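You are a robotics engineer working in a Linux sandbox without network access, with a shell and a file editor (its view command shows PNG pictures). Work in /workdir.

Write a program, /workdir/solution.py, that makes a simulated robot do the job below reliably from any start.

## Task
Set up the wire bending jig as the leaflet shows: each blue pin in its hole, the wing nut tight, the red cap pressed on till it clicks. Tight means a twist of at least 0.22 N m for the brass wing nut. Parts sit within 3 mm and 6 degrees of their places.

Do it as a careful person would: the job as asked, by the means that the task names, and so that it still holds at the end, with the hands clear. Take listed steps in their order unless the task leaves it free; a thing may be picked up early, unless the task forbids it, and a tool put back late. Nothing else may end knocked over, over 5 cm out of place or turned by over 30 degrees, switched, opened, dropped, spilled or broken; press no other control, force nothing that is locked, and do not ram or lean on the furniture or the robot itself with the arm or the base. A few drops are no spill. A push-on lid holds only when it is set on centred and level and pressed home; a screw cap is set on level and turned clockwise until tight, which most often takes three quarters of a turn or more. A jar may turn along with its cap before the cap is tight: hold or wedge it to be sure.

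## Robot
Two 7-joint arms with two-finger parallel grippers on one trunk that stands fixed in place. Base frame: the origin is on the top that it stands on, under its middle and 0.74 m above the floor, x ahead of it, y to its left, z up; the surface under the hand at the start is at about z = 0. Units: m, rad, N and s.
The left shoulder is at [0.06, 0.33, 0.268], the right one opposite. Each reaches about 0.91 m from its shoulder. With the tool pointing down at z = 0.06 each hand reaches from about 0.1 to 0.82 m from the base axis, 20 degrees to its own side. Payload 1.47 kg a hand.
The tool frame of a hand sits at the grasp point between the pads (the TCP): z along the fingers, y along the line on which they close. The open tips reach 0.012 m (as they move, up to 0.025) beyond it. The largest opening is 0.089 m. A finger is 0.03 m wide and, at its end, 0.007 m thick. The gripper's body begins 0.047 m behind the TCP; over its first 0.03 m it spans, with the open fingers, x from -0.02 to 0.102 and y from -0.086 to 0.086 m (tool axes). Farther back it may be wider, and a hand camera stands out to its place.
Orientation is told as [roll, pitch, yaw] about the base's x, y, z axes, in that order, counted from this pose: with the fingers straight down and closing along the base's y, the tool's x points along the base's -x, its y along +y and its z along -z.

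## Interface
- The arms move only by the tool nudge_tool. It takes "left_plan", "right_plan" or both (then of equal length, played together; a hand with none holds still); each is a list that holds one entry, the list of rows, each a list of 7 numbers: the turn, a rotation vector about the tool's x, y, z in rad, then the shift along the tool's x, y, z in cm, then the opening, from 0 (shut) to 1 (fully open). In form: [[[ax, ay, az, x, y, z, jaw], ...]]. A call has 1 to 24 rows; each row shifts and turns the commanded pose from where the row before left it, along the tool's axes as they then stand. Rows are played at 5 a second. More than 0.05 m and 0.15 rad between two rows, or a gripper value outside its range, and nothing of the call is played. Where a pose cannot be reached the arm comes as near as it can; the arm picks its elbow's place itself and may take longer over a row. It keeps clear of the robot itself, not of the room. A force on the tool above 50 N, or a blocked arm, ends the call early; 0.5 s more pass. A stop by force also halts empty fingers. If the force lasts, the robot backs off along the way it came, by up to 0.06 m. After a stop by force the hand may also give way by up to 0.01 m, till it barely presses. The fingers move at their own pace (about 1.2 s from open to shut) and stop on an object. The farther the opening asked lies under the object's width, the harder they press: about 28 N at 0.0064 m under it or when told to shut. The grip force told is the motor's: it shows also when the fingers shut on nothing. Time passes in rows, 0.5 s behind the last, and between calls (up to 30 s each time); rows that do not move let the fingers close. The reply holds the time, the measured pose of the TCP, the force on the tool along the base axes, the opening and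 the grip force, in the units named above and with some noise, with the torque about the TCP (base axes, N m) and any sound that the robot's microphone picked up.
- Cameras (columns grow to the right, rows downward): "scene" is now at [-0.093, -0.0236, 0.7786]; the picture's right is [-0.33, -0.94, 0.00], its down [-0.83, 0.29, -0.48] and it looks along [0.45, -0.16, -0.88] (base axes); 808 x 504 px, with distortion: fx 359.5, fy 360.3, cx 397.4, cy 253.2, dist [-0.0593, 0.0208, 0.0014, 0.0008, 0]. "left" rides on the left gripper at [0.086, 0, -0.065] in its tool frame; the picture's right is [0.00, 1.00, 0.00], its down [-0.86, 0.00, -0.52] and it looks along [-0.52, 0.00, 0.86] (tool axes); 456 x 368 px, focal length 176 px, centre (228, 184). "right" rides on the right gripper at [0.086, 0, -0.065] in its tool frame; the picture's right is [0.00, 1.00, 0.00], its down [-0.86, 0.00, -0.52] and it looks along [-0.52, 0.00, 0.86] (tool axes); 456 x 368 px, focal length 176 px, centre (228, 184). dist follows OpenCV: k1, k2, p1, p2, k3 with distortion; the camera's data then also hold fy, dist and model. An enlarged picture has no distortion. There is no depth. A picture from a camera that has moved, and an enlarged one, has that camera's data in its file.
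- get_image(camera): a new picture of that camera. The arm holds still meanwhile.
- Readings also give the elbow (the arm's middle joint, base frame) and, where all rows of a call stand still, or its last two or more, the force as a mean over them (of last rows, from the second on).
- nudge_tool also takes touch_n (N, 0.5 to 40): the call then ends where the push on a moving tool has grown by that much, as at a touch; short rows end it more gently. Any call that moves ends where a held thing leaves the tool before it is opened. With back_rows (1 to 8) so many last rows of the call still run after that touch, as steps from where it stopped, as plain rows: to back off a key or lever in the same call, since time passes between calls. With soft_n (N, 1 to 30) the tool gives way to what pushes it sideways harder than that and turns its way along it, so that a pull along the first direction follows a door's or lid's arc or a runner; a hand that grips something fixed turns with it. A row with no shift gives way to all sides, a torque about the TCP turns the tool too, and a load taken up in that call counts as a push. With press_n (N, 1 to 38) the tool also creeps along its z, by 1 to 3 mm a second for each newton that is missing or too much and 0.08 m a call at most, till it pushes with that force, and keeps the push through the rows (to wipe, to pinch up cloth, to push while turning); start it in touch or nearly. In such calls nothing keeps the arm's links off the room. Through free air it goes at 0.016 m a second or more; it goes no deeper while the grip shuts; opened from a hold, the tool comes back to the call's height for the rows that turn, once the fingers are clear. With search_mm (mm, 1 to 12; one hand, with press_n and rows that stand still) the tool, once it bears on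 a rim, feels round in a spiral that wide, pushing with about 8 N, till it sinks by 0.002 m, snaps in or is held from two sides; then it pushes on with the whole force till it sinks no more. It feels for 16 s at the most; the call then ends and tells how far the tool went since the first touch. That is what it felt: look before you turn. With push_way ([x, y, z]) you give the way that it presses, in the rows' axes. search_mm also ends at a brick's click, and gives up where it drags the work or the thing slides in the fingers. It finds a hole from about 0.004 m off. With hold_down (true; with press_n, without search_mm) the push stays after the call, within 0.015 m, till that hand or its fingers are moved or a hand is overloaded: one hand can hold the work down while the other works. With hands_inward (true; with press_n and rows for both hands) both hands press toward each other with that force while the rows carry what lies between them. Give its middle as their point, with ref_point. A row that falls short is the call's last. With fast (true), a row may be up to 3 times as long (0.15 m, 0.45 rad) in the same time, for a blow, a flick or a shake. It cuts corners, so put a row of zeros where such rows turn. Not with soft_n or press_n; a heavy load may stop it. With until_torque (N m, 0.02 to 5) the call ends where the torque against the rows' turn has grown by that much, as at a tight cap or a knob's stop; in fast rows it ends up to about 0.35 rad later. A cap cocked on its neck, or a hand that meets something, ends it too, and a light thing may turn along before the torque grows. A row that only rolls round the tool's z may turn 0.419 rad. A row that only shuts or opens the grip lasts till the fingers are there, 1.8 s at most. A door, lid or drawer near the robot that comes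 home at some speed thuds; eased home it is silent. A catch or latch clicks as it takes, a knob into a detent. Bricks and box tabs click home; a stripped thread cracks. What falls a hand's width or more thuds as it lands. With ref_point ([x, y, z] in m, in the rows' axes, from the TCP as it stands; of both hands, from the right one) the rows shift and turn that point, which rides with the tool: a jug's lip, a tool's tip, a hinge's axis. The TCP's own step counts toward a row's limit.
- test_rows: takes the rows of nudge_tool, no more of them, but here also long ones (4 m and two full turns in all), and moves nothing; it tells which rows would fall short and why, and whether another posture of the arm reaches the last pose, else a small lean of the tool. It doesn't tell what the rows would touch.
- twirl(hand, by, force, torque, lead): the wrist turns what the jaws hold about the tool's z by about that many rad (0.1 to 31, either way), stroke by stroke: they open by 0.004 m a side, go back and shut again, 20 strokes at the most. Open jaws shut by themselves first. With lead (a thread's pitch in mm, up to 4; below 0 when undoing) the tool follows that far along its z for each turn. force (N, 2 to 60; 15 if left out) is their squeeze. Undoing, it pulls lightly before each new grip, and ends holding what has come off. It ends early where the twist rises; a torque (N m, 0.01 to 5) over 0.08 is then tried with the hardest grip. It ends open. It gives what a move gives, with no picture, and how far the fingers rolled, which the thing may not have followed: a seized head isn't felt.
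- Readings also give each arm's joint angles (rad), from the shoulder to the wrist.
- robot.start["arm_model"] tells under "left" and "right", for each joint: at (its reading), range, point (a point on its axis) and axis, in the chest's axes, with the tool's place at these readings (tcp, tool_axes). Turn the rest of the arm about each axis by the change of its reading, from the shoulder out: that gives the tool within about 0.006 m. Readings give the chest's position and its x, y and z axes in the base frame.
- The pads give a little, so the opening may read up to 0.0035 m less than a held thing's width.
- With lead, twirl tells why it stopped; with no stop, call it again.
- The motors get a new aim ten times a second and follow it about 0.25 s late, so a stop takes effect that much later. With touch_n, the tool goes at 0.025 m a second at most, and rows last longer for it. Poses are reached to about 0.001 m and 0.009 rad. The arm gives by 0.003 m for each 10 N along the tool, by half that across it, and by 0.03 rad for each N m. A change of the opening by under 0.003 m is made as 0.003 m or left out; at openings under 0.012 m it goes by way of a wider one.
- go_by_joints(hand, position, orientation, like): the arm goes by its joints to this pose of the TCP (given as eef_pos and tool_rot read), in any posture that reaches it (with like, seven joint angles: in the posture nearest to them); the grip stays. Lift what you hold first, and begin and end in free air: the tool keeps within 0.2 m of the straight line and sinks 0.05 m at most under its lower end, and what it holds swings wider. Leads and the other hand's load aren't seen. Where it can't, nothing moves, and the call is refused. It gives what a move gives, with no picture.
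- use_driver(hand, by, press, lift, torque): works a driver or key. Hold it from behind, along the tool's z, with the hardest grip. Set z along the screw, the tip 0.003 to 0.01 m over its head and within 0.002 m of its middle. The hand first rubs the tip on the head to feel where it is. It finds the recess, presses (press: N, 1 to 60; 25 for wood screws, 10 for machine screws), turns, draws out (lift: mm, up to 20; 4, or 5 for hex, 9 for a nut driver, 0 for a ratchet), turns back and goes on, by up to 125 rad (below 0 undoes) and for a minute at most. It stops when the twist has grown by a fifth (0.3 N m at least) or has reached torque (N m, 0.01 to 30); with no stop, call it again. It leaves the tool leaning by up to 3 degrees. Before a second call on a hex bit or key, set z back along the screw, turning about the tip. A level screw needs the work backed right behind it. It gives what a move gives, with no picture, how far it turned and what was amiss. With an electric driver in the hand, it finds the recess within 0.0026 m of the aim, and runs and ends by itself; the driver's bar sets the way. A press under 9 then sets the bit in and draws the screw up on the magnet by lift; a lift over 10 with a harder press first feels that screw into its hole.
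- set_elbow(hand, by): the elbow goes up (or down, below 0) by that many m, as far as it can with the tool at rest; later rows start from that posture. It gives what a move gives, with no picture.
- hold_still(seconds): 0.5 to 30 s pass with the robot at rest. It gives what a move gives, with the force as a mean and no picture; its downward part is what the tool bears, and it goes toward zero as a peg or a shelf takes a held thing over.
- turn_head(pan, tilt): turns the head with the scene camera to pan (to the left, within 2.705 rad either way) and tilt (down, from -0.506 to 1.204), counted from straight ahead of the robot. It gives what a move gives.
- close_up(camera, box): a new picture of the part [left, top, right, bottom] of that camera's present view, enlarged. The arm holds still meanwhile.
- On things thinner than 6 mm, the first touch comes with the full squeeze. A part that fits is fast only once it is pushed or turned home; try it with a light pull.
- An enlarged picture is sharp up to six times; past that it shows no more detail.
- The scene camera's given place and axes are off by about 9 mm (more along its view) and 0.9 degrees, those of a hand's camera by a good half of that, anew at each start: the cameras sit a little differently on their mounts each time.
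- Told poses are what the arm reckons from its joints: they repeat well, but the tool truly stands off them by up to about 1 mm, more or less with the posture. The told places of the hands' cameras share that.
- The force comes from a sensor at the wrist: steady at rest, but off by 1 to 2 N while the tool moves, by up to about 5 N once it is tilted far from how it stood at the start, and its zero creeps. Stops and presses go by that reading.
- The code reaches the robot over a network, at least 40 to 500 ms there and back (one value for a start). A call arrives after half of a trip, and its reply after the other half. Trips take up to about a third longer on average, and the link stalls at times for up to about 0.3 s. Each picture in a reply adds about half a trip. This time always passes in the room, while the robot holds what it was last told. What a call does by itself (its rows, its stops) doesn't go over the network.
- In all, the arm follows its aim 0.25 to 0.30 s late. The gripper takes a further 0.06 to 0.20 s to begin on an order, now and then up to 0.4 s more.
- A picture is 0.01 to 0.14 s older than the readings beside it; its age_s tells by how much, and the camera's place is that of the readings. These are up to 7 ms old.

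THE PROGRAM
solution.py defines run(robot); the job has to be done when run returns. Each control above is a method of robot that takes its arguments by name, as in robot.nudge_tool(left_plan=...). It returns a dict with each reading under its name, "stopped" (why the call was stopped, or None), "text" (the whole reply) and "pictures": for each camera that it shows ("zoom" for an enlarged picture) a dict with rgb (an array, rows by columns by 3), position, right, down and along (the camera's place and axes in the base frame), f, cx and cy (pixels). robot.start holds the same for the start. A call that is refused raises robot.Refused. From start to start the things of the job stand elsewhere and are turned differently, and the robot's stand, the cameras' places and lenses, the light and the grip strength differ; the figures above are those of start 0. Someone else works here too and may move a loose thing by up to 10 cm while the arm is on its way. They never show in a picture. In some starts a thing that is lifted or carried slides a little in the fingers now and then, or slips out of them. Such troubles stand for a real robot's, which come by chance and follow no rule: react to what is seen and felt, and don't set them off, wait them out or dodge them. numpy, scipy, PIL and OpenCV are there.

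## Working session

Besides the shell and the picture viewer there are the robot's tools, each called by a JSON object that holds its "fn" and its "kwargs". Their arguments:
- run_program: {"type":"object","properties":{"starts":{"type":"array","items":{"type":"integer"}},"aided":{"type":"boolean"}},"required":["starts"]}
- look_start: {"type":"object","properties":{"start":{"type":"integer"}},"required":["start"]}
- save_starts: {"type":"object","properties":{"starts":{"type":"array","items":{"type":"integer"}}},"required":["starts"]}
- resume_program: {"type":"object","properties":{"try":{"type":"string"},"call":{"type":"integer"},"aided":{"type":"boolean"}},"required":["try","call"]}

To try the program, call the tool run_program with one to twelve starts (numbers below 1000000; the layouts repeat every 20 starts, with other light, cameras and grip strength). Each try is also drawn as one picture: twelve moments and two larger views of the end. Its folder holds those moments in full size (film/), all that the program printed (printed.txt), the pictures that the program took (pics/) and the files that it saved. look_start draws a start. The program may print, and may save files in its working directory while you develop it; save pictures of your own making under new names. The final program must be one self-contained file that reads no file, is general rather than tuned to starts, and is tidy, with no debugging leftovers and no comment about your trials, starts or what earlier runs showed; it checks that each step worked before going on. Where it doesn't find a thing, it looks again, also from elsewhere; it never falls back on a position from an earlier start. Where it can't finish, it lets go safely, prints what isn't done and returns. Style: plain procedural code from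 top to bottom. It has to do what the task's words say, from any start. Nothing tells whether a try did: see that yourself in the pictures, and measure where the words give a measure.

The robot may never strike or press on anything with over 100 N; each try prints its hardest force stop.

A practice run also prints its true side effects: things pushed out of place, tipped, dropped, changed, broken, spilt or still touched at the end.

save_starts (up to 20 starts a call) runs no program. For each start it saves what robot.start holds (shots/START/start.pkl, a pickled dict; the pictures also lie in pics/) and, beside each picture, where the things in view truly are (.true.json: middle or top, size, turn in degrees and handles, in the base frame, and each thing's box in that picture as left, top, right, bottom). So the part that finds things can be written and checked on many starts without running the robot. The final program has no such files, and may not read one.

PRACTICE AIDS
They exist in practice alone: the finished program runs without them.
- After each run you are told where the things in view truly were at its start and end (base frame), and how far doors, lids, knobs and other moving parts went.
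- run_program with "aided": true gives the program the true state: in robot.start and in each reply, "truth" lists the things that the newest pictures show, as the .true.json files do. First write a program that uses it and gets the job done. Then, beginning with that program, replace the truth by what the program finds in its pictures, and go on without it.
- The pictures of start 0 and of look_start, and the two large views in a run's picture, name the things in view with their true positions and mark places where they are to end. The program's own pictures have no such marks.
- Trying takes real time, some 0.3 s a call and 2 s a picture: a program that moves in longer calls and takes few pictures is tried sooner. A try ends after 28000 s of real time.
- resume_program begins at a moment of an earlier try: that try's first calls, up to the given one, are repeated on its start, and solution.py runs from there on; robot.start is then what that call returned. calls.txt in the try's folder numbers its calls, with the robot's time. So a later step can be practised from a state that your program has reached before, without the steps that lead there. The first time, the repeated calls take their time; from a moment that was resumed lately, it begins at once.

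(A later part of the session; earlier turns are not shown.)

```bash
cd /workdir && cat src/s3_pic.py src/s4_search.py
```

```text
# ---------------------------------------------------------------- pictures

def make_view(picture, camera):
    """A picture with its corrected camera; tones are log brightness and two log colour ratios."""
    told = pose(picture["position"], Rotation.from_matrix(
        np.array([picture["right"], picture["down"], picture["along"]]).T).as_matrix())
    logs = np.log(cv2.GaussianBlur(picture["rgb"].astype(np.float32), (0, 0), 0.8) + 10)
    tones = np.dstack([logs.mean(2), logs[..., [0, 2]] - logs[..., 1:2] - camera["balance"]])
    return dict(told=told, camera=told @ camera["mount"], f=picture["f"], centre=np.array([picture["cx"], picture["cy"]]) - 0.5,
                tones=tones.astype(np.float32), rgb=picture["rgb"], blockers=[], heights=None)


def project(view, points):
    local = apply(inverse(view["camera"]), points)
    return view["centre"] + view["f"] * local[..., :2] / np.maximum(local[..., 2:], 1e-3)


def rays(view, pixels):
    flat = (np.asarray(pixels, float) - view["centre"]) / view["f"]
    return unit(np.concatenate([flat, np.ones(flat.shape[:-1] + (1,))], -1)) @ view["camera"][:3, :3].T


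def on_level(view, pixel, height):
    eye, ray = view["camera"][:3, 3], rays(view, pixel)
    return eye + ray * (height - eye[2]) / ray[..., 2:]


def sample(image, pixels):
    pixels = pixels.astype(np.float32)
    return cv2.remap(image, pixels[..., 0], pixels[..., 1], cv2.INTER_LINEAR, borderMode=cv2.BORDER_REPLICATE)


def in_frame(view, pixels, margin=2):
    rows, columns = view["tones"].shape[:2]
    return ((pixels > margin) & (pixels < np.array([columns, rows]) - 1 - margin)).all(-1)


def unblocked(view, points):
    """Which points neither the fingers nor anything on the map hides in this view."""
    free, toward = np.ones(len(points), bool), view["camera"][:3, 3] - points
    for planes in view["blockers"]:
        enter, leave = ray_spans(planes, points, toward)
        free &= ~((enter < leave) & (leave > 0) & (enter < 1))
    if view["heights"] is not None:
        sights = points[:, None] + unit(toward)[:, None] * np.geomspace(3 * MM, 0.08, 20)[:, None]
        free &= (sights[..., 2] > height_at(view["heights"], sights) - MM).all(1)
    return free


def paint_map(view, paint):
    """How much each pixel looks like that paint, from 0 to 1."""
    if paint not in view:
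        view[paint] = paint_of(view["tones"], paint).astype(np.float32)
    return view[paint]


def paint_of(tones, paint):
    light, red, blue = cv2.split(cv2.GaussianBlur(tones, (0, 0), 0.7))
    if paint == "blue":
        return ramp(blue - red, 0.4, 0.7) * ramp(blue, 0.1, 0.25)
    if paint == "green":
        return ramp(-red - 0.5 * blue, 0.25, 0.45) * ramp(-blue, -0.05, 0.05)
    if paint == "red":
        return ramp(red + 0.8 * blue, 0.25, 0.5) * ramp(red, 0.3, 0.5)
    if paint == "yellow":
        return ramp(-blue - 1.3 * red, 0.25, 0.5) * ramp(red, -0.1, 0.0)
    if paint == "brass":
        return ramp(-blue - 1.3 * red, 0.12, 0.3) * ramp(red, -0.1, 0.0)
    around = np.median(light)
    neutral = ramp(np.hypot(red, blue), 0.3, 0.15)
    if paint == "white":
        return ramp(light - around, 0.05, 0.4) * neutral
    if paint == "black":
        return ramp(around - light, 0.0, 0.6) * neutral
    return neutral


# ---------------------------------------------------------------- fitting a shape to pictures

def edge_matches(model, frame, view, reach):
    """For each visible edge sample the best picture edge within reach (m) along its normal."""
    eye = view["camera"][:3, 3]
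    index, outline = visible_edges(model, apply(inverse(frame), eye))
    points = apply(frame, model["at"][index])
    pixels = project(view, points)
    tangent = project(view, points + MM * model["along"][index] @ frame[:3, :3].T) - pixels
    scale = view["f"] / max(apply(inverse(view["camera"]), frame[:3, 3])[2], 0.05)
    size = length(tangent) / (scale * MM) * model["length"][index] / MM
    tangent = unit(tangent)
    normal = tangent[:, ::-1] * [1, -1]
    outward = project(view, points + MM * (model["n1"][index] + model["n2"][index]) @ frame[:3, :3].T) - pixels
    normal *= np.where((normal * outward).sum(1) < 0, -1, 1)[:, None]
    keep = in_frame(view, pixels) & unblocked(view, points)
    if keep.sum() < 4:
        return None
    index, outline, points, pixels, tangent, normal, size = (a[keep] for a in (index, outline, points, pixels, tangent, normal, size))
    step = max(0.5, reach * scale / 10)
    gap = int(np.ceil(1.2 / step))
    count = int(np.ceil(reach * scale / step)) + 1
    offsets = np.arange(-count - gap, count + gap + 1) * step
    line = pixels[:, None] + offsets[None, :, None] * normal[:, None]
    spread = [tangent[:, None] * k * min(2.0, 0.4 * MM * scale) for k in (-1, 0, 1)]
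    profile = sum(sample(view["tones"], line + s) for s in spread) / 3
    change = (profile[:, 2 * gap:] - profile[:, :-2 * gap]) * np.array([1.0, 1.3, 1.3], np.float32)
    strength = length(change)
    if "paint" in model:
        painted = sum(sample(paint_map(view, model["paint"]), line + s) for s in spread) / 3
        drop = painted[:, :-2 * gap] - painted[:, 2 * gap:]
        beyond = painted[:, 2 * gap:]
        border = (outline & model["painted"][index])[:, None]
        strength = np.where(border, strength * (1 + np.clip(2 * drop, -0.7, 1.0)) * (1 - 0.5 * np.minimum(beyond, painted[:, :-2 * gap])), strength)
    offsets = offsets[gap:-gap]
    peak = (strength[:, 1:-1] >= strength[:, :-2]) & (strength[:, 1:-1] > strength[:, 2:])
    merit = np.where(peak, np.sqrt(strength[:, 1:-1]), 0) * np.exp(-(offsets[1:-1] / (reach * scale)) ** 2)
    best = merit.argmax(1) + 1
    rows = np.arange(len(best))
    before, top, after = strength[rows, best - 1], strength[rows, best], strength[rows, best + 1]
    offset = offsets[best] + step * np.clip(0.5 * (before - after) / np.minimum(before - 2 * top + after, -1e-9), -1, 1)
    clarity = np.where(merit.max(1) > 0, ramp(top, 0.02, 0.12), 0)
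    return dict(points=points, normal=normal, pixels=pixels, offset=offset, clarity=clarity, scale=scale,
                weight=size * np.where(outline, 1.0, 0.7))


def refine(model, frame, views, reaches=(3, 2, 1.4, 1, 0.7, 0.5, 0.5), hold=None):
    """Pull a pose onto the picture edges. hold is (pose, tolerances of turn and shift along the base axes)."""
    for reach in reaches:
        slopes, misses, weights = [], [], []
        for view in views:
            match = edge_matches(model, frame, view, reach * MM)
            if match is None:
                continue
            local = apply(inverse(view["camera"]), match["points"])
            push = np.c_[match["normal"], -(match["normal"] * local[:, :2]).sum(1) / local[:, 2]] * view["f"] / local[:, 2:]
            push = push @ view["camera"][:3, :3].T / match["scale"]
            slopes.append(np.c_[np.cross(match["points"] - frame[:3, 3], push), push])
            misses.append(match["offset"] / match["scale"])
            weights.append(match["weight"] * match["clarity"])
        if not slopes:
            return frame
        slopes, misses, weights = np.vstack(slopes), np.concatenate(misses), np.concatenate(weights)
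        noise = 0.35 * reach * MM
        stiffness, pull = np.diag(1 / np.array([0.3] * 3 + [0.01] * 3) ** 2), np.zeros(6)
        if hold is not None:
            firm = np.diag(1 / np.asarray(hold[1]) ** 2)
            stiffness = stiffness + firm
            pull = firm @ np.r_[turn_of(hold[0][:3, :3] @ frame[:3, :3].T), hold[0][:3, 3] - frame[:3, 3]]
        move = np.zeros(6)
        for _ in range(4):
            trust = 0.2 * weights / (1 + ((misses - slopes @ move) / noise) ** 2) / noise ** 2
            move = np.linalg.solve(slopes.T @ (slopes * trust[:, None]) + stiffness, slopes.T @ (trust * misses) + pull)
        frame = pose(frame[:3, 3] + move[3:], turn(move[:3]) @ frame[:3, :3])
    return frame


def silhouette(model, frame, view, painted_only=False):
    mask = np.zeros(view["tones"].shape[:2], np.uint8)
    for number, corners in enumerate(model["solids"]):
        if not (painted_only and number in model["plain"]):
            outline = cv2.convexHull((project(view, apply(frame, corners)).clip(-2000, 2000) * 16).astype(np.int32))
            cv2.fillConvexPoly(mask, outline, 1, shift=4)
    return mask > 0


def agreement(model, frame, views):
    """The share of a shape's edges that the pictures bear out, and their length in mm."""
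    found = total = 0.0
    for view in views:
        match = edge_matches(model, frame, view, 0.6 * MM)
        if match is not None:
            near = np.exp(-(match["offset"] / max(0.35 * MM * match["scale"], 1.0)) ** 2)
            found += (match["weight"] * match["clarity"] * near).sum()
            total += match["weight"].sum()
    return found / max(total, 20.0), total


def top_view(view, centre, half, step):
    """The picture spread on the level of centre: rows run along x, columns along y."""
    xs, ys = (centre[i] + np.arange(-half[i], half[i], step) for i in (0, 1))
    points = np.dstack([*np.meshgrid(xs, ys, indexing="ij"), np.full((len(xs), len(ys)), centre[2])])
    pixels = project(view, points)
    return sample(view["tones"], pixels), in_frame(view, pixels), points


def spot_plate(view, centre, half, yaws):
    """The plate's pose where its pattern of dark holes fits best, and how well."""
    tones, inside, points = top_view(view, centre, half, 2 * MM)
    light = tones[..., 0]
    dark = np.clip(cv2.medianBlur(cv2.GaussianBlur(light, (0, 0), 5), 5) - cv2.GaussianBlur(light, (0, 0), 1.5), -0.2, 0.2) * inside
    best = (-1, None)
    for yaw in yaws:
        kernel = np.zeros((141, 141), np.float32)
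        for places, value in ((HOLES, 1.0), (BLANKS, -0.5)):
            cells = np.round(places @ about("z", yaw).T / (2 * MM)).astype(int) + 70
            kernel[cells[:, 0], cells[:, 1]] = value
        score = cv2.filter2D(dark.astype(np.float32), -1, kernel, borderType=cv2.BORDER_CONSTANT) / (0.2 * len(HOLES))
        if score.max() > best[0]:
            best = (score.max(), pose(points[np.unravel_index(score.argmax(), score.shape)], about("z", yaw)))
    return best


def find_holes(view, plate, holes, reach):
    """The numbers of the holes whose rims show within reach (m) of their expected places, and their pixels."""
    step, count = 0.25 * MM, int((HOLE_RADIUS + 2 * MM + reach) / (0.25 * MM))
    patch = (grid(*[np.arange(-count, count + 1)] * 2, [0]) * step).reshape(2 * count + 1, -1, 3)
    rim = length(patch)
    band = np.exp(-((rim - HOLE_RADIUS) / step) ** 2)
    kernels = [(band * patch[..., i] / np.maximum(rim, step) / band.sum()).astype(np.float32) for i in (0, 1)]
    numbers, pixels = [], []
    for number, place in enumerate(holes):
        border = apply(plate, place + circle(HOLE_RADIUS / MM + 1, 0, count=8))
        if not (in_frame(view, project(view, border)).all() and unblocked(view, border).all()):
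            continue
        light = cv2.GaussianBlur(sample(view["tones"][..., 0], project(view, apply(plate, place + patch))), (0, 0), 1.0)
        slopes = np.gradient(light)
        soften = np.hypot(*slopes) + 0.03
        score = sum(cv2.filter2D(s / soften, -1, k) for s, k in zip(slopes, kernels)) * (rim < reach)
        i, j = np.unravel_index(score.argmax(), score.shape)
        if score[i, j] > 0.3 and rim[i, j] < reach - 2 * step:
            top = np.maximum(score[i - 2:i + 3, j - 2:j + 3] - 0.8 * score[i, j], 0)
            middle = (patch[i - 2:i + 3, j - 2:j + 3] * top[..., None]).sum((0, 1)) / top.sum()
            numbers.append(number)
            pixels.append(project(view, apply(plate, place + middle)))
    return numbers, np.array(pixels).reshape(-1, 2)


def fit_holes(view, plate, holes, pixels):
    def misses(x):
        return (project(view, apply(plate @ pose(x[3:], turn(x[:3])), holes)) - pixels).ravel()
    x = least_squares(misses, np.zeros(6), loss="soft_l1", f_scale=0.3).x
    return plate @ pose(x[3:], turn(x[:3]))


def trial_turns(symmetry):
    """Orientations that cover all the ways in which a part can lie."""
    axes = sphere_points(300 if symmetry in ("round", "ends") else 110)
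    axes = axes[axes[:, 2] > -0.05] if symmetry == "ends" else axes
    spins = {"half": np.arange(0, np.pi, np.pi / 10), "none": np.arange(0, 2 * np.pi, np.pi / 10)}.get(symmetry, [0.0])
    tilts = turn(unit(np.cross(UP, axes)) * np.arccos(axes[:, 2:]))
    return np.concatenate([tilts @ about("z", spin) for spin in spins])


def templates(model):
    """For many lines of sight: edge samples, points inside the painted outline and points just outside it."""
    if "templates" not in model:
        sights, rows, chance = sphere_points(260), [], np.random.default_rng(0)
        for sight in sights:
            index, outline = visible_edges(model, sight)
            size = model["length"][index] * np.linalg.norm(np.cross(model["along"][index], sight), axis=1) * np.where(outline, 1.0, 0.6)
            edge = index[np.searchsorted(np.cumsum(size), (np.arange(40) + 0.5) / 40 * size.sum())]
            border = np.cumsum(size * (outline & model["painted"][index]) + 1e-9)
            rim = index[np.searchsorted(border, (np.arange(14) + 0.5) / 14 * border[-1])]
            out = unit(np.cross(model["along"][rim], sight))
            out *= np.sign((out * (model["n1"][rim] + model["n2"][rim])).sum(1))[:, None]
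            rows.append((model["at"][edge], model["along"][edge], model["at"][rim] - 2.2 * MM * out, model["at"][rim] + 2.2 * MM * out))
        model["templates"] = (cKDTree(sights), *(np.array(column) for column in zip(*rows)))
    return model["templates"]


def evidence(view, paint, centre, count):
    """The view re-aimed at centre, a mm to the pixel: eight maps of edges by direction, then paint and its lack."""
    eye = view["camera"][:3, 3]
    sight = unit(centre - eye)
    right = unit(np.cross(view["camera"][:3, 1], sight))
    axes = np.array([right, np.cross(sight, right), sight])
    steps = (np.arange(-2 * count, 2 * count + 2) - 0.5) * 0.5 * MM
    pixels = project(view, centre + steps[None, :, None] * axes[0] + steps[:, None, None] * axes[1])
    inside = in_frame(view, pixels).astype(np.float32)
    tones = cv2.GaussianBlur(sample(view["tones"], pixels), (0, 0), 0.8)
    down, across = np.gradient(tones, axis=(0, 1))
    xx, xy, yy = (across * across).sum(2), (across * down).sum(2), (down * down).sum(2)
    heading, strength = 0.5 * np.arctan2(2 * xy, xx - yy), np.sqrt(xx + yy)
    strength = ramp(strength - 0.8 * cv2.GaussianBlur(strength, (0, 0), 3), 0.0, 0.03) * inside
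    size, spread = (2 * count + 1,) * 2, cv2.getStructuringElement(cv2.MORPH_ELLIPSE, (5, 5))
    maps = [cv2.GaussianBlur(cv2.dilate((strength * np.cos(heading - k * np.pi / 8) ** 8).astype(np.float32), spread), (0, 0), 1.5) for k in range(8)]
    painted = sample(paint_map(view, paint), pixels) * inside
    maps += [painted, 1 - painted]
    return np.array([cv2.resize(m, size, interpolation=cv2.INTER_AREA) for m in maps]), axes, np.linalg.norm(centre - eye)


def search(model, views, centre, spread, turns=None, count=10):
    """The few most promising poses of a part within spread (m) of centre."""
    turns = trial_turns(model["symmetry"]) if turns is None else turns
    tree, edges, tangents, inner, outer = templates(model)
    reach = int(spread / (2 * MM))
    half = int(model["radius"] / MM * 1.3) + 4 * reach + 6
    places = grid(*[np.arange(-reach, reach + 1)] * 3) * 2 * MM
    places = places[length(places) <= spread]
    total = np.zeros((len(turns), len(places)), np.float32)
    for view in views:
        maps, axes, distance = evidence(view, model["paint"], centre, half)
        nearest = tree.query(-axes[2] @ turns)[1]
        local = np.concatenate([edges[nearest], inner[nearest], outer[nearest]], 1) @ (axes @ turns).transpose(0, 2, 1)
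        cells = np.round(local[..., :2] * distance / (distance + local[..., 2:]) / MM).astype(int).clip(2 * reach - half, half - 2 * reach) + half - 2 * reach
        flat = tangents[nearest] @ (axes @ turns).transpose(0, 2, 1)
        layer = np.c_[np.round(np.arctan2(flat[..., 0], -flat[..., 1]) * 8 / np.pi).astype(int) % 8,
                      np.full(inner[nearest].shape[:2], 8), np.full(outer[nearest].shape[:2], 9)]
        windows = np.lib.stride_tricks.sliding_window_view(maps, (4 * reach + 1,) * 2, axis=(1, 2))
        response = np.zeros((len(turns), 4 * reach + 1, 4 * reach + 1), np.float32)
        for k in range(layer.shape[1]):
            response += windows[layer[:, k], cells[:, k, 1], cells[:, k, 0]]
        shifts = np.round(places @ axes[:2].T / MM).astype(int).clip(-2 * reach, 2 * reach) + 2 * reach
        total += response[:, shifts[:, 1], shifts[:, 0]]
    chosen = []
    for number in np.argsort(-total.max(1))[:300]:
        frame = pose(centre + places[total[number].argmax()], turns[number])
        if all(turn_apart(model, frame, other) > 0.45 for other in chosen):
            chosen.append(frame)
            if len(chosen) == count:
                break
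    return chosen


def turn_apart(model, a, b):
    """The angle between two poses of a part, its symmetry aside."""
    if model["symmetry"] in ("round", "ends"):
        angle = angle_between(a[:3, 2], b[:3, 2])
        return min(angle, np.pi - angle) if model["symmetry"] == "ends" else angle
    spins = (0, np.pi) if model["symmetry"] == "half" else (0,)
    return min(np.linalg.norm(turn_of(a[:3, :3].T @ b[:3, :3] @ about("z", spin))) for spin in spins)


def merit(model, frame, views):
    """Edges borne out less edges missed, with the paint inside the outline as a tie-breaker."""
    share, total = agreement(model, frame, views)
    return (share - 0.4) * total


def locate(model, views, centre, spread, turns=None):
    """The pose of a part near centre that fits the views best, and the share of its edges borne out."""
    frames = [refine(model, frame, views, (4, 3, 2, 1.4, 1)) for frame in search(model, views, centre, spread, turns)]
    frames.sort(key=lambda frame: -merit(model, frame, views))
    frames = [refine(model, frame, views, (2, 1.4, 1, 0.7, 0.5)) for frame in frames[:3]]
    best = max(frames, key=lambda frame: merit(model, frame, views))
    return best, agreement(model, best, views)[0]
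```

```bash
cd /workdir && cat src/s5_arm.py src/s6_move.py
```

```text
# ---------------------------------------------------------------- the room as a map of heights, a mm to the cell

MAP_CORNER = np.array([-0.2, -0.95])
MAP_CELLS = (1050, 1900)
SIDE_ROOMS = (2, 5, 10)
UNSEEN = [box((680, 860), (-950, 950), (0, 1500)), box((150, 680), (-800, 800), (0, 140))]


def stamp(heights, corners):
    """Raise the map to the top of a solid."""
    low = np.clip(((corners.min(0)[:2] - MAP_CORNER) / MM).astype(int), 0, MAP_CELLS)
    high = np.clip(((corners.max(0)[:2] - MAP_CORNER) / MM).astype(int) + 2, 0, MAP_CELLS)
    cells = grid(np.arange(low[0], high[0]), np.arange(low[1], high[1]), [0]) * MM + np.r_[MAP_CORNER, 0]
    enter, leave = ray_spans(faces(corners), cells, UP[None])
    patch = heights[low[0]:high[0], low[1]:high[1]]
    np.maximum(patch, np.where(enter < leave, leave, 0).reshape(patch.shape), out=patch)


def height_at(heights, points):
    cells = ((points[..., :2] - MAP_CORNER) / MM + 0.5).astype(int)
    return heights[cells[..., 0].clip(0, MAP_CELLS[0] - 1), cells[..., 1].clip(0, MAP_CELLS[1] - 1)]


def disc(radius):
    return cv2.getStructuringElement(cv2.MORPH_ELLIPSE, (2 * radius + 1,) * 2)


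def heights_of(job, without=None):
    """The map with every known part on it but one."""
    heights = job["ground"].copy()
    for part in job["parts"]:
        if part is not without and part["frame"] is not None:
            for corners in PARTS[part["kind"]]["solids"]:
                stamp(heights, apply(part["frame"], corners))
    return heights


def room_of(job, without=None):
    """The map as it is, widened by each of SIDE_ROOMS, and widened by the radius of an arm."""
    heights = heights_of(job, without)
    near = [cv2.dilate(heights, disc(side)) for side in SIDE_ROOMS]
    wide = cv2.resize(cv2.dilate(near[-1][::10, ::10], disc(5)), MAP_CELLS[::-1], interpolation=cv2.INTER_NEAREST)
    return dict(bare=heights, near=near, wide=wide)


def headroom(heights, frames, points, needs=0.0):
    """For each frame, the least height of its points over the map."""
    placed = apply(frames, points)
    return (placed[..., 2] - height_at(heights, placed) - needs).min(-1)


# ---------------------------------------------------------------- the arms

DOWNWARD = np.diag([-1.0, 1.0, -1.0])
MAST = (np.array([[0.0, 0.0, 0.0]]), np.array([[-0.06, 0.0, 0.8]]), np.array([0.06]))
LINK_RADII = np.array([0.06, 0.06, 0.06, 0.055, 0.06, 0.055, 0.055, 0.05, 0.045])
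PARKING = np.array([1.1, -0.25, -2.8, 1.75, 0.0, 1.2, 0.0])


def facing(yaw, pitch=0.0):
    """The tool's axes with its camera on the side that yaw points away from, raised by pitch."""
    return about("z", yaw) @ about("y", pitch) @ DOWNWARD


def arm_of(start, hand):
    model, chest = start["arm_model"][hand], pose(start["chest position"], np.array(start["chest axes"]).T)
    axes = unit(np.array(model["axis"]) @ chest[:3, :3].T)
    return dict(hand=hand, at=np.array(model["at"]), limits=np.array(model["range"]), points=apply(chest, model["point"]),
                axes=axes, crosses=np.cross(np.eye(3), axes[:, None]),
                tool=chest @ pose(model["tcp"], np.array(model["tool_axes"]).T))


def chain(arm, angles):
    """For rows of joint angles: the tool's poses, and a point on each joint's axis with its direction."""
    change = (angles - arm["at"])[..., None, None]
    turns = np.eye(3) + np.sin(change) * arm["crosses"] + (1 - np.cos(change)) * (arm["crosses"] @ arm["crosses"])
    turned, offset, points, axes = np.tile(np.eye(3), (len(angles), 1, 1)), 0, [], []
    for joint in range(7):
        points.append(turned @ arm["points"][joint] + offset)
        axes.append(turned @ arm["axes"][joint])
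        turned = turned @ turns[:, joint]
        offset = points[-1] - turned @ arm["points"][joint]
    return pose(offset, turned) @ arm["tool"], np.stack(points, 1), np.stack(axes, 1)


def plain_posture(arm, tools):
    """A first guess of the joint angles: the elbow up, the arm turned toward the wrist."""
    wrists = tools[:, :3, 3] - 0.25 * tools[:, :3, 2] - arm["points"][0]
    angles = np.tile([0.0, -0.2, 0.0, 2.1, 0.0, 1.1, 0.0], (len(tools), 1))
    angles[:, 0] = np.arctan2(wrists[:, 1], wrists[:, 0]) * arm["axes"][0, 2]
    reached, _, axes = chain(arm, angles)
    angles[:, 6] = np.arctan2((np.cross(reached[:, :3, 1], tools[:, :3, 1]) * axes[:, 6]).sum(1),
                              (reached[:, :3, 1] * tools[:, :3, 1]).sum(1))
    return angles


def solve(arm, tools, near=None):
    """Joint angles for a stack of tool poses, and which of them reach their pose well within the joints' ranges."""
    angles = plain_posture(arm, tools) if near is None else np.tile(near, (len(tools), 1))
    damping = np.diag([1, 1, 4, 1, 2, 1, 1]) * 2e-4
    for _ in range(16):
        reached, points, axes = chain(arm, angles)
        miss = np.c_[tools[:, :3, 3] - reached[:, :3, 3], 0.3 * turn_of(tools[:, :3, :3] @ np.swapaxes(reached[:, :3, :3], 1, 2))]
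        slopes = np.concatenate([np.cross(axes, reached[:, None, :3, 3] - points), 0.3 * axes], 2)
        step = np.linalg.solve(slopes @ np.swapaxes(slopes, 1, 2) + damping, slopes @ miss[..., None])[..., 0]
        angles = angles + step / np.maximum(np.abs(step).max(1, keepdims=True) / 0.4, 1)
    if near is None:
        angles[:, 6] = (angles[:, 6] + np.pi) % (2 * np.pi) - np.pi
    slack = np.minimum(angles - arm["limits"][:, 0], arm["limits"][:, 1] - angles).min(1)
    return angles, (length(miss) < MM) & (slack > 0.08)


def skeleton(arm, angles):
    """The tool's poses and the ends of the arm's links, from its foot to its flange."""
    tools, points, axes = chain(arm, angles)
    bend = points[:, 4] + axes[:, 4] * ((points[:, 3] - points[:, 4]) * axes[:, 4]).sum(1, keepdims=True)
    upward, aside = points[:, 2] - points[:, 0], points[:, 0] + 0.075 * axes[:, 1] * arm["axes"][0, 2]
    ends = [points[:, 0] * [1, 1, 0], points[:, 0], aside, aside + 0.4 * upward, points[:, 0] + 0.7 * upward, points[:, 3], bend, points[:, 4],
            tools[:, :3, 3] - 0.27 * tools[:, :3, 2], tools[:, :3, 3] - 0.17 * tools[:, :3, 2]]
    return tools, np.stack(ends, 1)


def gaps(points, starts, ends, radii):
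    """Distances from points (..., n, 3) to the nearest of some capsules (..., m, 3)."""
    spans, offsets = (ends - starts)[..., None, :, :], points[..., None, :] - starts[..., None, :, :]
    share = np.clip((offsets * spans).sum(-1) / (spans * spans).sum(-1), 0, 1)
    return (length(offsets - share[..., None] * spans) - radii).min(-1)


def arm_room(job, hand, angles, room):
    """For rows of joint angles, how far the arm keeps off the room, itself and the parked other arm."""
    other = job[other_hand(hand)]
    tools, ends = skeleton(job[hand], angles)
    parked = skeleton(other, PARKING[None])[1][0]
    starts, stops, radii = np.vstack([parked[:-1], MAST[0]]), np.vstack([parked[1:], MAST[1]]), np.r_[LINK_RADII, MAST[2]]
    links = np.concatenate([ends[:, 5:], (ends[:, 4:-1] + ends[:, 5:]) / 2], 1)
    girths = np.tile(LINK_RADII[4:], 2)
    gripper = apply(tools, gripper_points(0.02, WIDEST)[0][::16])
    own = ends[:, :5], ends[:, 1:6], LINK_RADII[:5]
    return np.min([(links[..., 2] - height_at(room["wide"], links) - girths).min(1),
                   (gaps(links, starts, stops, radii) - girths).min(1), gaps(gripper, starts, stops, radii).min(1),
                   gaps(gripper, *own).min(1), (gaps(ends[:, 7:], *own) - LINK_RADII[6:]).min(1)], axis=0)


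def other_hand(hand):
    return HANDS[1 - HANDS.index(hand)]


def reach_costs(job, hand, tools, room):
    """How awkward each tool pose is for the hand, there and a little above (infinite if out of reach), and its angles."""
    costs = np.zeros(len(tools))
    for lift in (0.07, 0.0):
        angles, reached = solve(job[hand], shifted(tools, lift * UP))
        spare = arm_room(job, hand, angles, room)
        costs += np.where(reached & (spare > 0.008), 2 * ramp(spare, 0.05, 0.008), np.inf)
    costs += 1.5 * ramp(np.abs(angles[:, 5]), 0.35, 0.1) + ramp(np.abs(angles[:, 6]), 2.4, 3.0) + 0.3 * np.abs(angles[:, 4])
    costs += 1.5 * ramp(length(tools[:, :2, 3] - job[hand]["points"][0, :2]), 0.45, 0.85)
    for who, tool in job["refused"]:
        alike = (apart(tools, tool) < 0.1) & (length(turn_of(tools[:, :3, :3] @ tool[:3, :3].T)) < 0.5)
        costs += 4 * alike * (who == hand)
    return costs, angles


# ---------------------------------------------------------------- moving

def note(job, reply):
    job["now"] = reply
    return reply


def tool_of(job, hand):
    now = job["now"]
    return pose(now[hand + "_eef_pos"], Rotation.from_euler("xyz", now[hand + "_tool_rot"]).as_matrix() @ DOWNWARD)


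def joints_of(job, hand):
    return np.array(job["now"][hand + "_joint angles"])


def opening_of(job, hand):
    return job["now"][hand + "_opening"]


def play(job, hand, rows, **options):
    """Play rows of a turn (rad) and a shift (m) in the tool's axes with the opening last asked; returns the reply."""
    plan = [[*map(float, row[:3]), *map(float, 100 * np.array(row[3:])), float(job[hand]["jaw"] / WIDEST)] for row in rows]
    return note(job, job["robot"].nudge_tool(**{hand + "_plan": [plan]}, **options))


def slide(job, hand, goal, pace=0.03, **options):
    """Move the tool straight to goal by pace (m) a row; tells whether it got there."""
    arm = job[hand]
    spin, way = turn_of(arm["aim"][:3, :3].T @ goal[:3, :3]), goal[:3, 3] - arm["aim"][:3, 3]
    count = int(np.clip(np.ceil(max(length(way) / pace, length(spin) / 0.12)), 1, 24))
    rows = [[*spin / count, *way / count @ arm["aim"][:3, :3] @ turn(spin * k / count)] for k in range(count)]
    stopped = play(job, hand, rows, **options)["stopped"]
    there = not stopped and apart(tool_of(job, hand), goal) < 3 * MM
    arm["aim"] = goal if there else tool_of(job, hand)
    return there


def rise(job, hand, by, pace=0.03):
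    return slide(job, hand, shifted(job[hand]["aim"], by * UP), pace)


def set_jaw(job, hand, opening):
    """Open or shut the fingers and wait for them."""
    if opening != job[hand]["jaw"]:
        job[hand]["jaw"] = min(opening, WIDEST)
        play(job, hand, np.zeros((3, 6)))


def swing(job, hand, goal, angles):
    """Go by the joints to goal; tells whether the tool got there."""
    orientation = Rotation.from_matrix(goal[:3, :3] @ DOWNWARD).as_euler("xyz")
    try:
        reply = note(job, job["robot"].go_by_joints(hand=hand, position=goal[:3, 3].tolist(),
                                                    orientation=orientation.tolist(), like=angles.tolist()))
    except job["robot"].Refused:
        return False
    there = not reply["stopped"] and apart(tool_of(job, hand), goal) < 3 * MM
    job[hand]["aim"] = goal if there else tool_of(job, hand)
    return there


def swing_is_clear(job, hand, start, end, room):
    """Whether the joints can go straight from start to end with gripper, load and arm clear of everything."""
    arm = job[hand]
    path = np.linspace(start, end, int(np.abs(end - start).max() / 0.03) + 3)
    points = gripper_points(round(opening_of(job, hand), 2))[0]
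    if arm["held"] is not None:
        points = np.vstack([points, apply(arm["hold"], PARTS[arm["held"]["kind"]]["skin"])])
    return (headroom(room["near"][-1], chain(arm, path)[0], points).min() > 0.014
            and arm_room(job, hand, path, room).min() > 0)


def legs(arm, start, end):
    """A straight move of the joints, cut into pieces in which the tool strays little from a line."""
    places = chain(arm, np.linspace(start, end, 21))[0][:, :3, 3]
    stray = gaps(places, places[:1], places[-1:] + 1e-6, 0.0).max() / 0.13
    sink = (min(places[0, 2], places[-1, 2]) - places[:, 2].min()) / 0.03
    angles = np.linspace(start, end, int(np.sqrt(max(stray, sink))) + 2)[1:]
    return list(zip(chain(arm, angles)[0], angles))


def route(job, hand, goal, angles, room):
    """The lowest clear way to goal: a pose straight above the tool, then poses to go to by the joints with their angles."""
    arm, here, joints = job[hand], job[hand]["aim"], joints_of(job, hand)
    levels = np.arange(0.0, 0.36, 0.025)
    starts, ends = (shifted(tool, np.maximum(levels - tool[2, 3], 0)[:, None] * UP) for tool in (here, goal))
    (first, first_fine), (last, last_fine) = solve(arm, starts, joints), solve(arm, ends, angles)
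    first_fine |= apart(starts, here) == 0
    for k in np.flatnonzero(first_fine & last_fine):
        if swing_is_clear(job, hand, first[k], last[k], room):
            return starts[k], legs(arm, first[k], last[k])[:-1] + [(ends[k], last[k])]
    for posture in ([-0.2, 0.0, 2.1, 0.0, 1.1], [-0.4, 0.0, 1.9, 0.0, 1.55]):
        for share in (0.5, 0.2, 0.8):
            middle = np.r_[(joints[0] + joints[2]) * (1 - share) + (angles[0] + angles[2]) * share, posture, (joints[6] + angles[6]) / 2]
            up = next((k for k in np.flatnonzero(first_fine) if swing_is_clear(job, hand, first[k], middle, room)), None)
            down = next((k for k in np.flatnonzero(last_fine) if swing_is_clear(job, hand, middle, last[k], room)), None)
            if up is not None and down is not None:
                return starts[up], legs(arm, first[up], middle) + legs(arm, middle, last[down])[:-1] + [(ends[down], last[down])]
    return None, []


def travel(job, hand, goal, angles, room):
    """Take the tool through free air to goal, the other arm parked first; tells whether it got there."""
    if goal is not job[hand]["park"]:
        park(job, other_hand(hand))
    job[hand]["parked"] = False
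    above, stages = route(job, hand, goal, angles, room)
    there = (above is not None
             and (apart(above, job[hand]["aim"]) < MM or slide(job, hand, above))
             and all(swing(job, hand, *stage) for stage in stages)
             and (apart(goal, job[hand]["aim"]) < MM or slide(job, hand, goal, 0.02)))
    if not there:
        job["refused"].append((hand, goal))
    return there


def park(job, hand):
    """Swing an arm out to its own side, clear of the work and of the scene camera's view."""
    arm = job[hand]
    if not arm["parked"] and not travel(job, hand, arm["park"], PARKING, room_of(job)):
        rise(job, hand, max(0.3 - arm["aim"][2, 3], 0.02))
        if not swing(job, hand, arm["park"], PARKING):
            raise RuntimeError(f"the {hand} arm cannot get out of the way")
    arm["parked"] = True


def new_job(robot):
    job = dict(robot=robot, now=robot.start, parts=[], refused=[], ground=np.zeros(MAP_CELLS, np.float32),
               scene=dict(mount=np.eye(4), balance=np.zeros(2)))
    for corners in UNSEEN:
        stamp(job["ground"], corners)
    for hand in HANDS:
        arm = arm_of(robot.start, hand)
        job[hand] = dict(arm, park=chain(arm, PARKING[None])[0][0], parked=False, aim=tool_of(job, hand),
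                         jaw=WIDEST, held=None, hold=None, mount=np.eye(4), balance=np.zeros(2))
    return job
```

```bash
cd /workdir && cat src/s7_look.py dev/harness.py dev/sol_survey.py dev/t2.py; cat runs/016_start3*/out.txt
```

```text
# ---------------------------------------------------------------- taking pictures

def enlarge(job, name, whole, target, half):
    """An enlarged picture of half (m) to each side of target; whole tells how that camera sees at present."""
    size = np.array(whole["size"])
    reach = np.clip(half * whole["f"] / length(target - whole["camera"][:3, 3]) / size[0], 1 / 12, 1 / 2) * size
    middle = np.clip(project(whole, target), reach, size - reach)
    reply = job["robot"].close_up(camera=name, box=[int(round(v)) for v in (*(middle - reach), *(middle + reach))])
    return make_view(reply["pictures"]["zoom"], job[name])


def hand_camera(job, hand, tool):
    return dict(camera=tool @ LENS @ job[hand]["mount"], f=176.0, centre=np.array([228, 184]), size=(456, 368))


def hand_view(job, hand, target, half, heights=None):
    tool = tool_of(job, hand)
    view = enlarge(job, hand, hand_camera(job, hand, tool), target, half)
    blockers = [faces(apply(tool, solid)) for solid in finger_solids(opening_of(job, hand))[:4]]
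    return dict(view, blockers=blockers, heights=heights)


def scene_view(job, target, half):
    whole = job["scene"]["whole"]
    return enlarge(job, "scene", dict(whole, camera=whole["told"] @ job["scene"]["mount"]), target, half)


def looking_at(target, axes, distance):
    """The tool poses with these axes from which the hand's camera looks straight at target."""
    return pose(target - axes @ (LENS[:3, 3] + distance * LENS[:3, 2]), axes)


# ---------------------------------------------------------------- the plate, the cameras' mounts and the surroundings

def read_plate(view, plate):
    """Starting from a rough pose: the plate's pose by this picture alone, the holes that show and their pixels."""
    for reach in (7 * MM, 2.5 * MM):
        numbers, pixels = find_holes(view, plate, HOLES, reach)
        if len(numbers) < 10:
            return None
        plate = fit_holes(view, plate, HOLES[numbers], pixels)
    return plate, HOLES[numbers], pixels


def set_balance(camera, view, plate):
    """The plate is grey: its colour in the picture gives the camera's colour cast."""
    camera["balance"] = camera["balance"] + np.median(sample(view["tones"], project(view, apply(plate, BLANKS))[None])[0, :, 1:], 0)


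def find_plate(job):
    """The plate's rough pose from the scene camera, looked for with the head turned several ways."""
    for pan in (0.0, 0.3, -0.3):
        note(job, job["robot"].turn_head(pan=pan, tilt=1.07))
        picture = job["robot"].get_image(camera="scene")["pictures"]["scene"]
        job["scene"]["whole"] = dict(make_view(picture, job["scene"]), size=picture["rgb"].shape[1::-1])
        middle = about("z", pan) @ np.array([0.37, 0.0, PLATE_TOP])
        view = scene_view(job, middle, 0.4)
        score, plate = spot_plate(view, middle, (0.25, 0.36), np.radians(np.arange(-20, 21, 2)))
        if score > 0.35:
            return plate
    raise RuntimeError("the plate is nowhere to be seen")


def draw_ground(job, extras):
    job["ground"] = np.zeros(MAP_CELLS, np.float32)
    for corners in [apply(job["plate"], solid) for solid in FIXTURES] + extras:
        stamp(job["ground"], corners)


def calibrate_hand(job, hand):
    """Look at the plate from several sides and solve for the camera's mount and the plate's pose together."""
    arm, room, sights = job[hand], room_of(job), []
    middle = apply(job["plate"], hole(2, 2))
    outward = np.arctan2(*(arm["points"][0] - middle)[1::-1])
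    for yaw, pitch, aside in ((-2.0, 0, 0), (-1.0, 0.6, 0), (0, 0, 0.06), (0, 0, -0.06), (1.0, 0.6, 0), (2.0, 0, 0),
                              (1, 0, 0), (-1, 0, 0), (0, -0.25, 0)):
        axes = facing(outward + yaw, pitch)
        tool = looking_at(middle + aside * axes[:, 1], axes, 0.22)
        costs, angles = reach_costs(job, hand, tool[None], room)
        if len(sights) < 6 and np.isfinite(costs[0]) and travel(job, hand, tool, angles[0], room):
            view = hand_view(job, hand, middle, 0.15)
            score, plate = spot_plate(view, job["plate"][:3, 3], (0.15, 0.17), turn_of(job["plate"][:3, :3])[2] + np.radians([-2, 0, 2]))
            reading = read_plate(view, plate) if score > 0.25 else None
            if reading is not None:
                sights.append((view, *reading))
    if len(sights) < 4:
        raise RuntimeError(f"the {hand} camera cannot make out the plate")

    def poses(x):
        return pose(x[3:6], turn(x[:3])), job["plate"] @ pose(x[6:9], about("z", x[9]))

    def misses(x):
        mount, plate = poses(x)
        return np.concatenate([(project(dict(view, camera=view["told"] @ mount), apply(plate, holes)) - pixels).ravel()
                               for view, _, holes, pixels in sights] + [x[:3] * 150])

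    arm["mount"], arm["plate"] = poses(least_squares(misses, np.zeros(10), loss="soft_l1", x_scale=0.01).x)
    set_balance(arm, *sights[0][:2])


def calibrate_scene(job):
    """Correct the scene camera's mount by the plate, whose pose the hands have measured."""
    view = scene_view(job, job["plate"][:3, 3], 0.2)
    plate = spot_plate(view, job["plate"][:3, 3], (0.16, 0.18), turn_of(job["plate"][:3, :3])[2] + np.radians([-2, 0, 2]))[1]
    reading = read_plate(view, plate)
    if reading is None:
        raise RuntimeError("the scene camera cannot make out the plate")

    def misses(x):
        seen = project(dict(view, camera=view["told"] @ pose(x[3:], turn(x[:3]))), apply(job["plate"], reading[1]))
        return np.r_[(seen - reading[2]).ravel() / 0.15, x[:3] / 0.02, x[3:] / 0.01]

    x = least_squares(misses, np.zeros(6), loss="soft_l1", x_scale=0.01).x
    job["scene"]["mount"] = pose(x[3:], turn(x[:3]))
    set_balance(job["scene"], view, reading[0])


def get_bearings(job):
    for hand in HANDS:
        park(job, hand)
    job["plate"] = find_plate(job)
    unknown = [box((-200, 150), (-480, 480), (-36, 30)), box((-200, 200), (430, 800), (-36, 100)),
               np.vstack([box((130, 360), (-350, 350), (-36, -35)), box((330, 360), (-350, 350), (-36, 245))])]
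    for hand in HANDS:
        draw_ground(job, [apply(job["plate"], solid) for solid in unknown])
        calibrate_hand(job, hand)
        job["plate"] = job[hand]["plate"]
    park(job, HANDS[-1])
    job["plate"] = shifted(job["plate"], (job["left"]["plate"] - job["plate"])[:3, 3] / 2)
    job["plate"][2, 3] = PLATE_TOP
    calibrate_scene(job)
import pickle,time,sys,os
SECTIONS=sorted(f for f in os.listdir('/workdir/src') if f.startswith('s') and f.endswith('.py'))
def load(G,upto=99):
    for f in SECTIONS:
        if int(f[1])<=upto: exec(compile(open('/workdir/src/'+f).read(),f,'exec'),G)
    G['np'].set_printoptions(precision=3,suppress=True,linewidth=170)
class Proxy:
    def __init__(s,robot): s._r=robot; s.start=robot.start; s.Refused=robot.Refused; s.log=[]
    def __getattr__(s,name):
        def f(**k):
            try: r=getattr(s._r,name)(**k)
            except s.Refused as e:
                s.log.append((name,k,str(e))); say('REFUSED',name,str(e)[:300]); raise
            s.log.append((name,k,r))
            if r.get('stopped'): say('  stop #%d'%len(s.log),name,r['stopped'][:160])
            return r
        return f
    def save(s): pickle.dump((s.start,s.log),open('log.pkl','wb'))
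_out=[None]
def say(*a):
    if _out[0] is None: _out[0]=open('out.txt','w')
    print(*a,file=_out[0],flush=True)
import sys; sys.path.insert(0,'/workdir/dev')
from harness import *
load(globals())
def run(robot):
    robot=Proxy(robot); job=new_job(robot)
    try:
        get_bearings(job)
        for h in HANDS+('scene',): say(h,np.degrees(turn_of(job[h]['mount'][:3,:3])),job[h]['mount'][:3,3]/MM,job[h]['balance'],job[h].get('plate',job['plate'])[:3,3]/MM,np.degrees(turn_of(job[h].get('plate',job['plate'])[:3,:3])[2]))
        P=job['plate']
        views=[scene_view(job,apply(P,[x,y,-0.03]),0.25) for x in (-0.13,0.1) for y in (0.4,0,-0.38)]
        views.append(scene_view(job,apply(P,[0.25,0,0.1]),0.4))
        views.append(scene_view(job,apply(P,[0.2,0,0.02]),0.15))
        pickle.dump(({k:v for k,v in job.items() if k not in('robot','ground')},views,robot.start['truth'],[r['truth'] for n,k,r in robot.log if isinstance(r,dict) and 'truth' in r]),open('survey.pkl','wb'))
    finally:
        robot.save()
import sys; sys.path.insert(0,'/workdir/dev')
from harness import *
load(globals())
for run in sys.argv[1:]:
  st,log=pickle.load(open(run+'/log.pkl','rb')); job=pickle.load(open(run+'/survey.pkl','rb'))[0]
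  for h in HANDS:
    last=None
    for n,k,r in log:
        if isinstance(r,dict) and 'left_eef_pos' in r: last=r
        if n=='close_up' and k['camera']==h:
            v=make_view(r['pictures']['zoom'],job[h]); rd=read_plate(v,job[h]['plate'])
            T=tool_of(dict(now=last),h)
            D=inverse(job[h]['plate'])@rd[0]
            E=inverse(T@LENS)@v['told']
            print(h,len(rd[1]),D[:3,3]/MM,np.degrees(turn_of(D[:3,:3])),'tcp',T[:3,3],'told',E[:3,3]/MM,np.degrees(turn_of(E[:3,:3])),np.array(last[h+'_joint angles']).round(1))
left [-0.291 -0.418 -0.388] [-4.306 -0.408 -1.529] [-0.034 -0.032] [383.785  31.068  36.513] 0.007556086173337068
right [-0.064 -0.173 -0.352] [ 8.425  2.62  -2.555] [ 0.001 -0.025] [385.779  29.128  36.026] -0.01309765938072147
scene [ 0.489 -0.7    0.13 ] [-2.267  0.735 -2.796] [-0.062  0.022] [384.782  30.098  36.   ] -0.01309765938072147
left [ 0.594 -0.227 -0.164] [ 1.218  2.17  -1.716] [-0.086  0.025] [384.87  -68.643  36.328] -0.2721327158347907
right [-0.314 -0.247  0.298] [ 1.272 -0.448  7.067] [0.009 0.009] [385.644 -71.573  34.197] 0.07673533421950578
scene [ 0.204 -0.407 -0.83 ] [-8.556 -9.607 16.358] [-0.076  0.048] [385.257 -70.108  36.   ] 0.07673533421950578
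left [0.366 0.11  0.494] [-6.378 -2.745 -2.026] [ 0.015 -0.017] [385.278  30.935  35.766] 0.16695057465473398
right [-0.187 -0.072  0.312] [-2.578  2.959 -3.55 ] [ 0.018 -0.005] [383.97   29.865  35.646] -0.10022973697509545
scene [0.873 0.799 0.566] [ 1.286 -1.693 23.883] [-0.009  0.047] [384.624  30.4    36.   ] -0.10022973697509545
left [-0.294 -0.637 -0.356] [-4.64   1.731 -8.161] [ 0.003 -0.046] [384.177  29.643  34.835] -0.038938418803307145
right [-0.49  -0.287  0.197] [ 0.707  2.259 -7.94 ] [-0.027 -0.001] [386.431  29.622  36.413] -0.11035851116515526
scene [ 0.432 -1.074 -0.124] [ 11.709  -0.734 -12.157] [-0.042 -0.002] [385.304  29.633  36.   ] -0.11035851116515526
left [ 0.861 -0.072  0.164] [-2.658  5.11  -9.517] [-0.033 -0.033] [334.602  80.696  35.421] 0.07019355153293487
right [ 0.095 -0.47   0.082] [3.323 0.974 0.036] [ 0.007 -0.004] [336.803  78.321  36.013] -0.12047086497407468
scene [ 0.246  0.703 -0.108] [ 7.019  0.841 -1.201] [ 0.004 -0.034] [335.703  79.508  36.   ] -0.12047086497407468
left [-0.183 -0.742  0.343] [ 3.902 -2.439 -6.689] [ 0.05  -0.104] [ 385.316 -119.382   35.479] 0.10104404978692232
right [-0.286  0.11  -0.297] [ 1.192 -1.01   2.185] [ 0.036 -0.084] [ 385.045 -121.566   36.517] -0.04094559088285556
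scene [ 0.802  0.309 -0.54 ] [  5.752 -32.134   7.545] [ 0.009 -0.086] [ 385.18  -120.474   36.   ] -0.04094559088285556
left [-0.021  0.355  2.385] [-1.07  -9.575 -1.31 ] [-0.019 -0.043] [384.457 -18.862  32.79 ] -2.221213057011125
right [-0.042  0.26   0.118] [1.067 0.703 2.604] [ 0.004 -0.027] [384.45  -21.562  35.333] -0.14413045476248262
scene [-0.354  0.223  0.173] [-2.158  0.572 21.127] [ 0.014 -0.059] [384.454 -20.212  36.   ] -0.14413045476248262
left [-0.168 -0.107 -0.149] [1.022 4.144 4.487] [ 0.034 -0.09 ] [384.035  29.92   35.553] 0.09058767972746248
right [ 0.361  0.12  -1.501] [-1.181  1.334  5.65 ] [-0.006 -0.032] [387.166  30.3    33.971] 1.8490663715895723
scene [-0.443 -0.786 -1.621] [ 16.975  -7.885 -11.766] [-0.028 -0.026] [385.601  30.11   36.   ] 1.8490663715895723
left [-0.253  0.388  3.991] [ 3.508 -0.069  2.636] [-0.053 -0.002] [383.652  31.296  30.522] -3.550916911707755
right [-0.176  0.227 -2.112] [ 4.916 -0.103 -0.398] [0.006 0.013] [385.325  28.844  33.58 ] 1.8445495126135891
scene [-0.429 -0.935 -1.355] [19.156  7.831 17.281] [-0.024  0.008] [384.488  30.07   36.   ] 1.8445495126135891
left [-0.206 -0.348  0.526] [ 2.677 -2.84  -5.634] [ 0.018 -0.063] [386.747  30.342  34.707] 0.20526943479628465
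right [-0.113 -0.314  0.138] [1.899 3.958 5.881] [ 0.031 -0.03 ] [383.9    31.201  36.964] 0.11690490341965001
scene [0.148 0.748 0.238] [-0.546  3.69  -2.719] [ 0.01  -0.034] [385.324  30.772  36.   ] 0.11690490341965001
```

```bash
cd /workdir && python dev/t2.py runs/016_start38 runs/015_start22 2>&1 | cut -c1-220
```

```text
left 23 [0.021 0.339 0.763] [2.282 0.626 0.557] tcp [0.379 0.057 0.16 ] told [ 0.539 -0.157  0.374] [ 0.092  0.028 -0.113] [ 0.7 -0.1 -0.   2.3 -0.   0.9 -1.9]
left 24 [-0.672  0.1    1.638] [ 0.633  0.091 -0.24 ] tcp [0.408 0.117 0.153] told [-0.092  0.605  0.192] [0.008 0.064 0.073] [ 0.4 -0.2 -0.1  2.5  0.8  0.8 -1.9]
left 24 [ 1.727 -1.592  1.438] [-1.551  1.823  0.507] tcp [0.39  0.005 0.159] told [-1.064 -0.054  0.114] [ 0.046  0.079 -0.049] [ 0.6  0.1  0.2  2.2 -0.   0.9  0.1]
Traceback (most recent call last):
  File "/workdir/dev/t2.py", line 13, in <module>
    D=inverse(job[h]['plate'])@rd[0]
                               ~~^^^
TypeError: 'NoneType' object is not subscriptable
```

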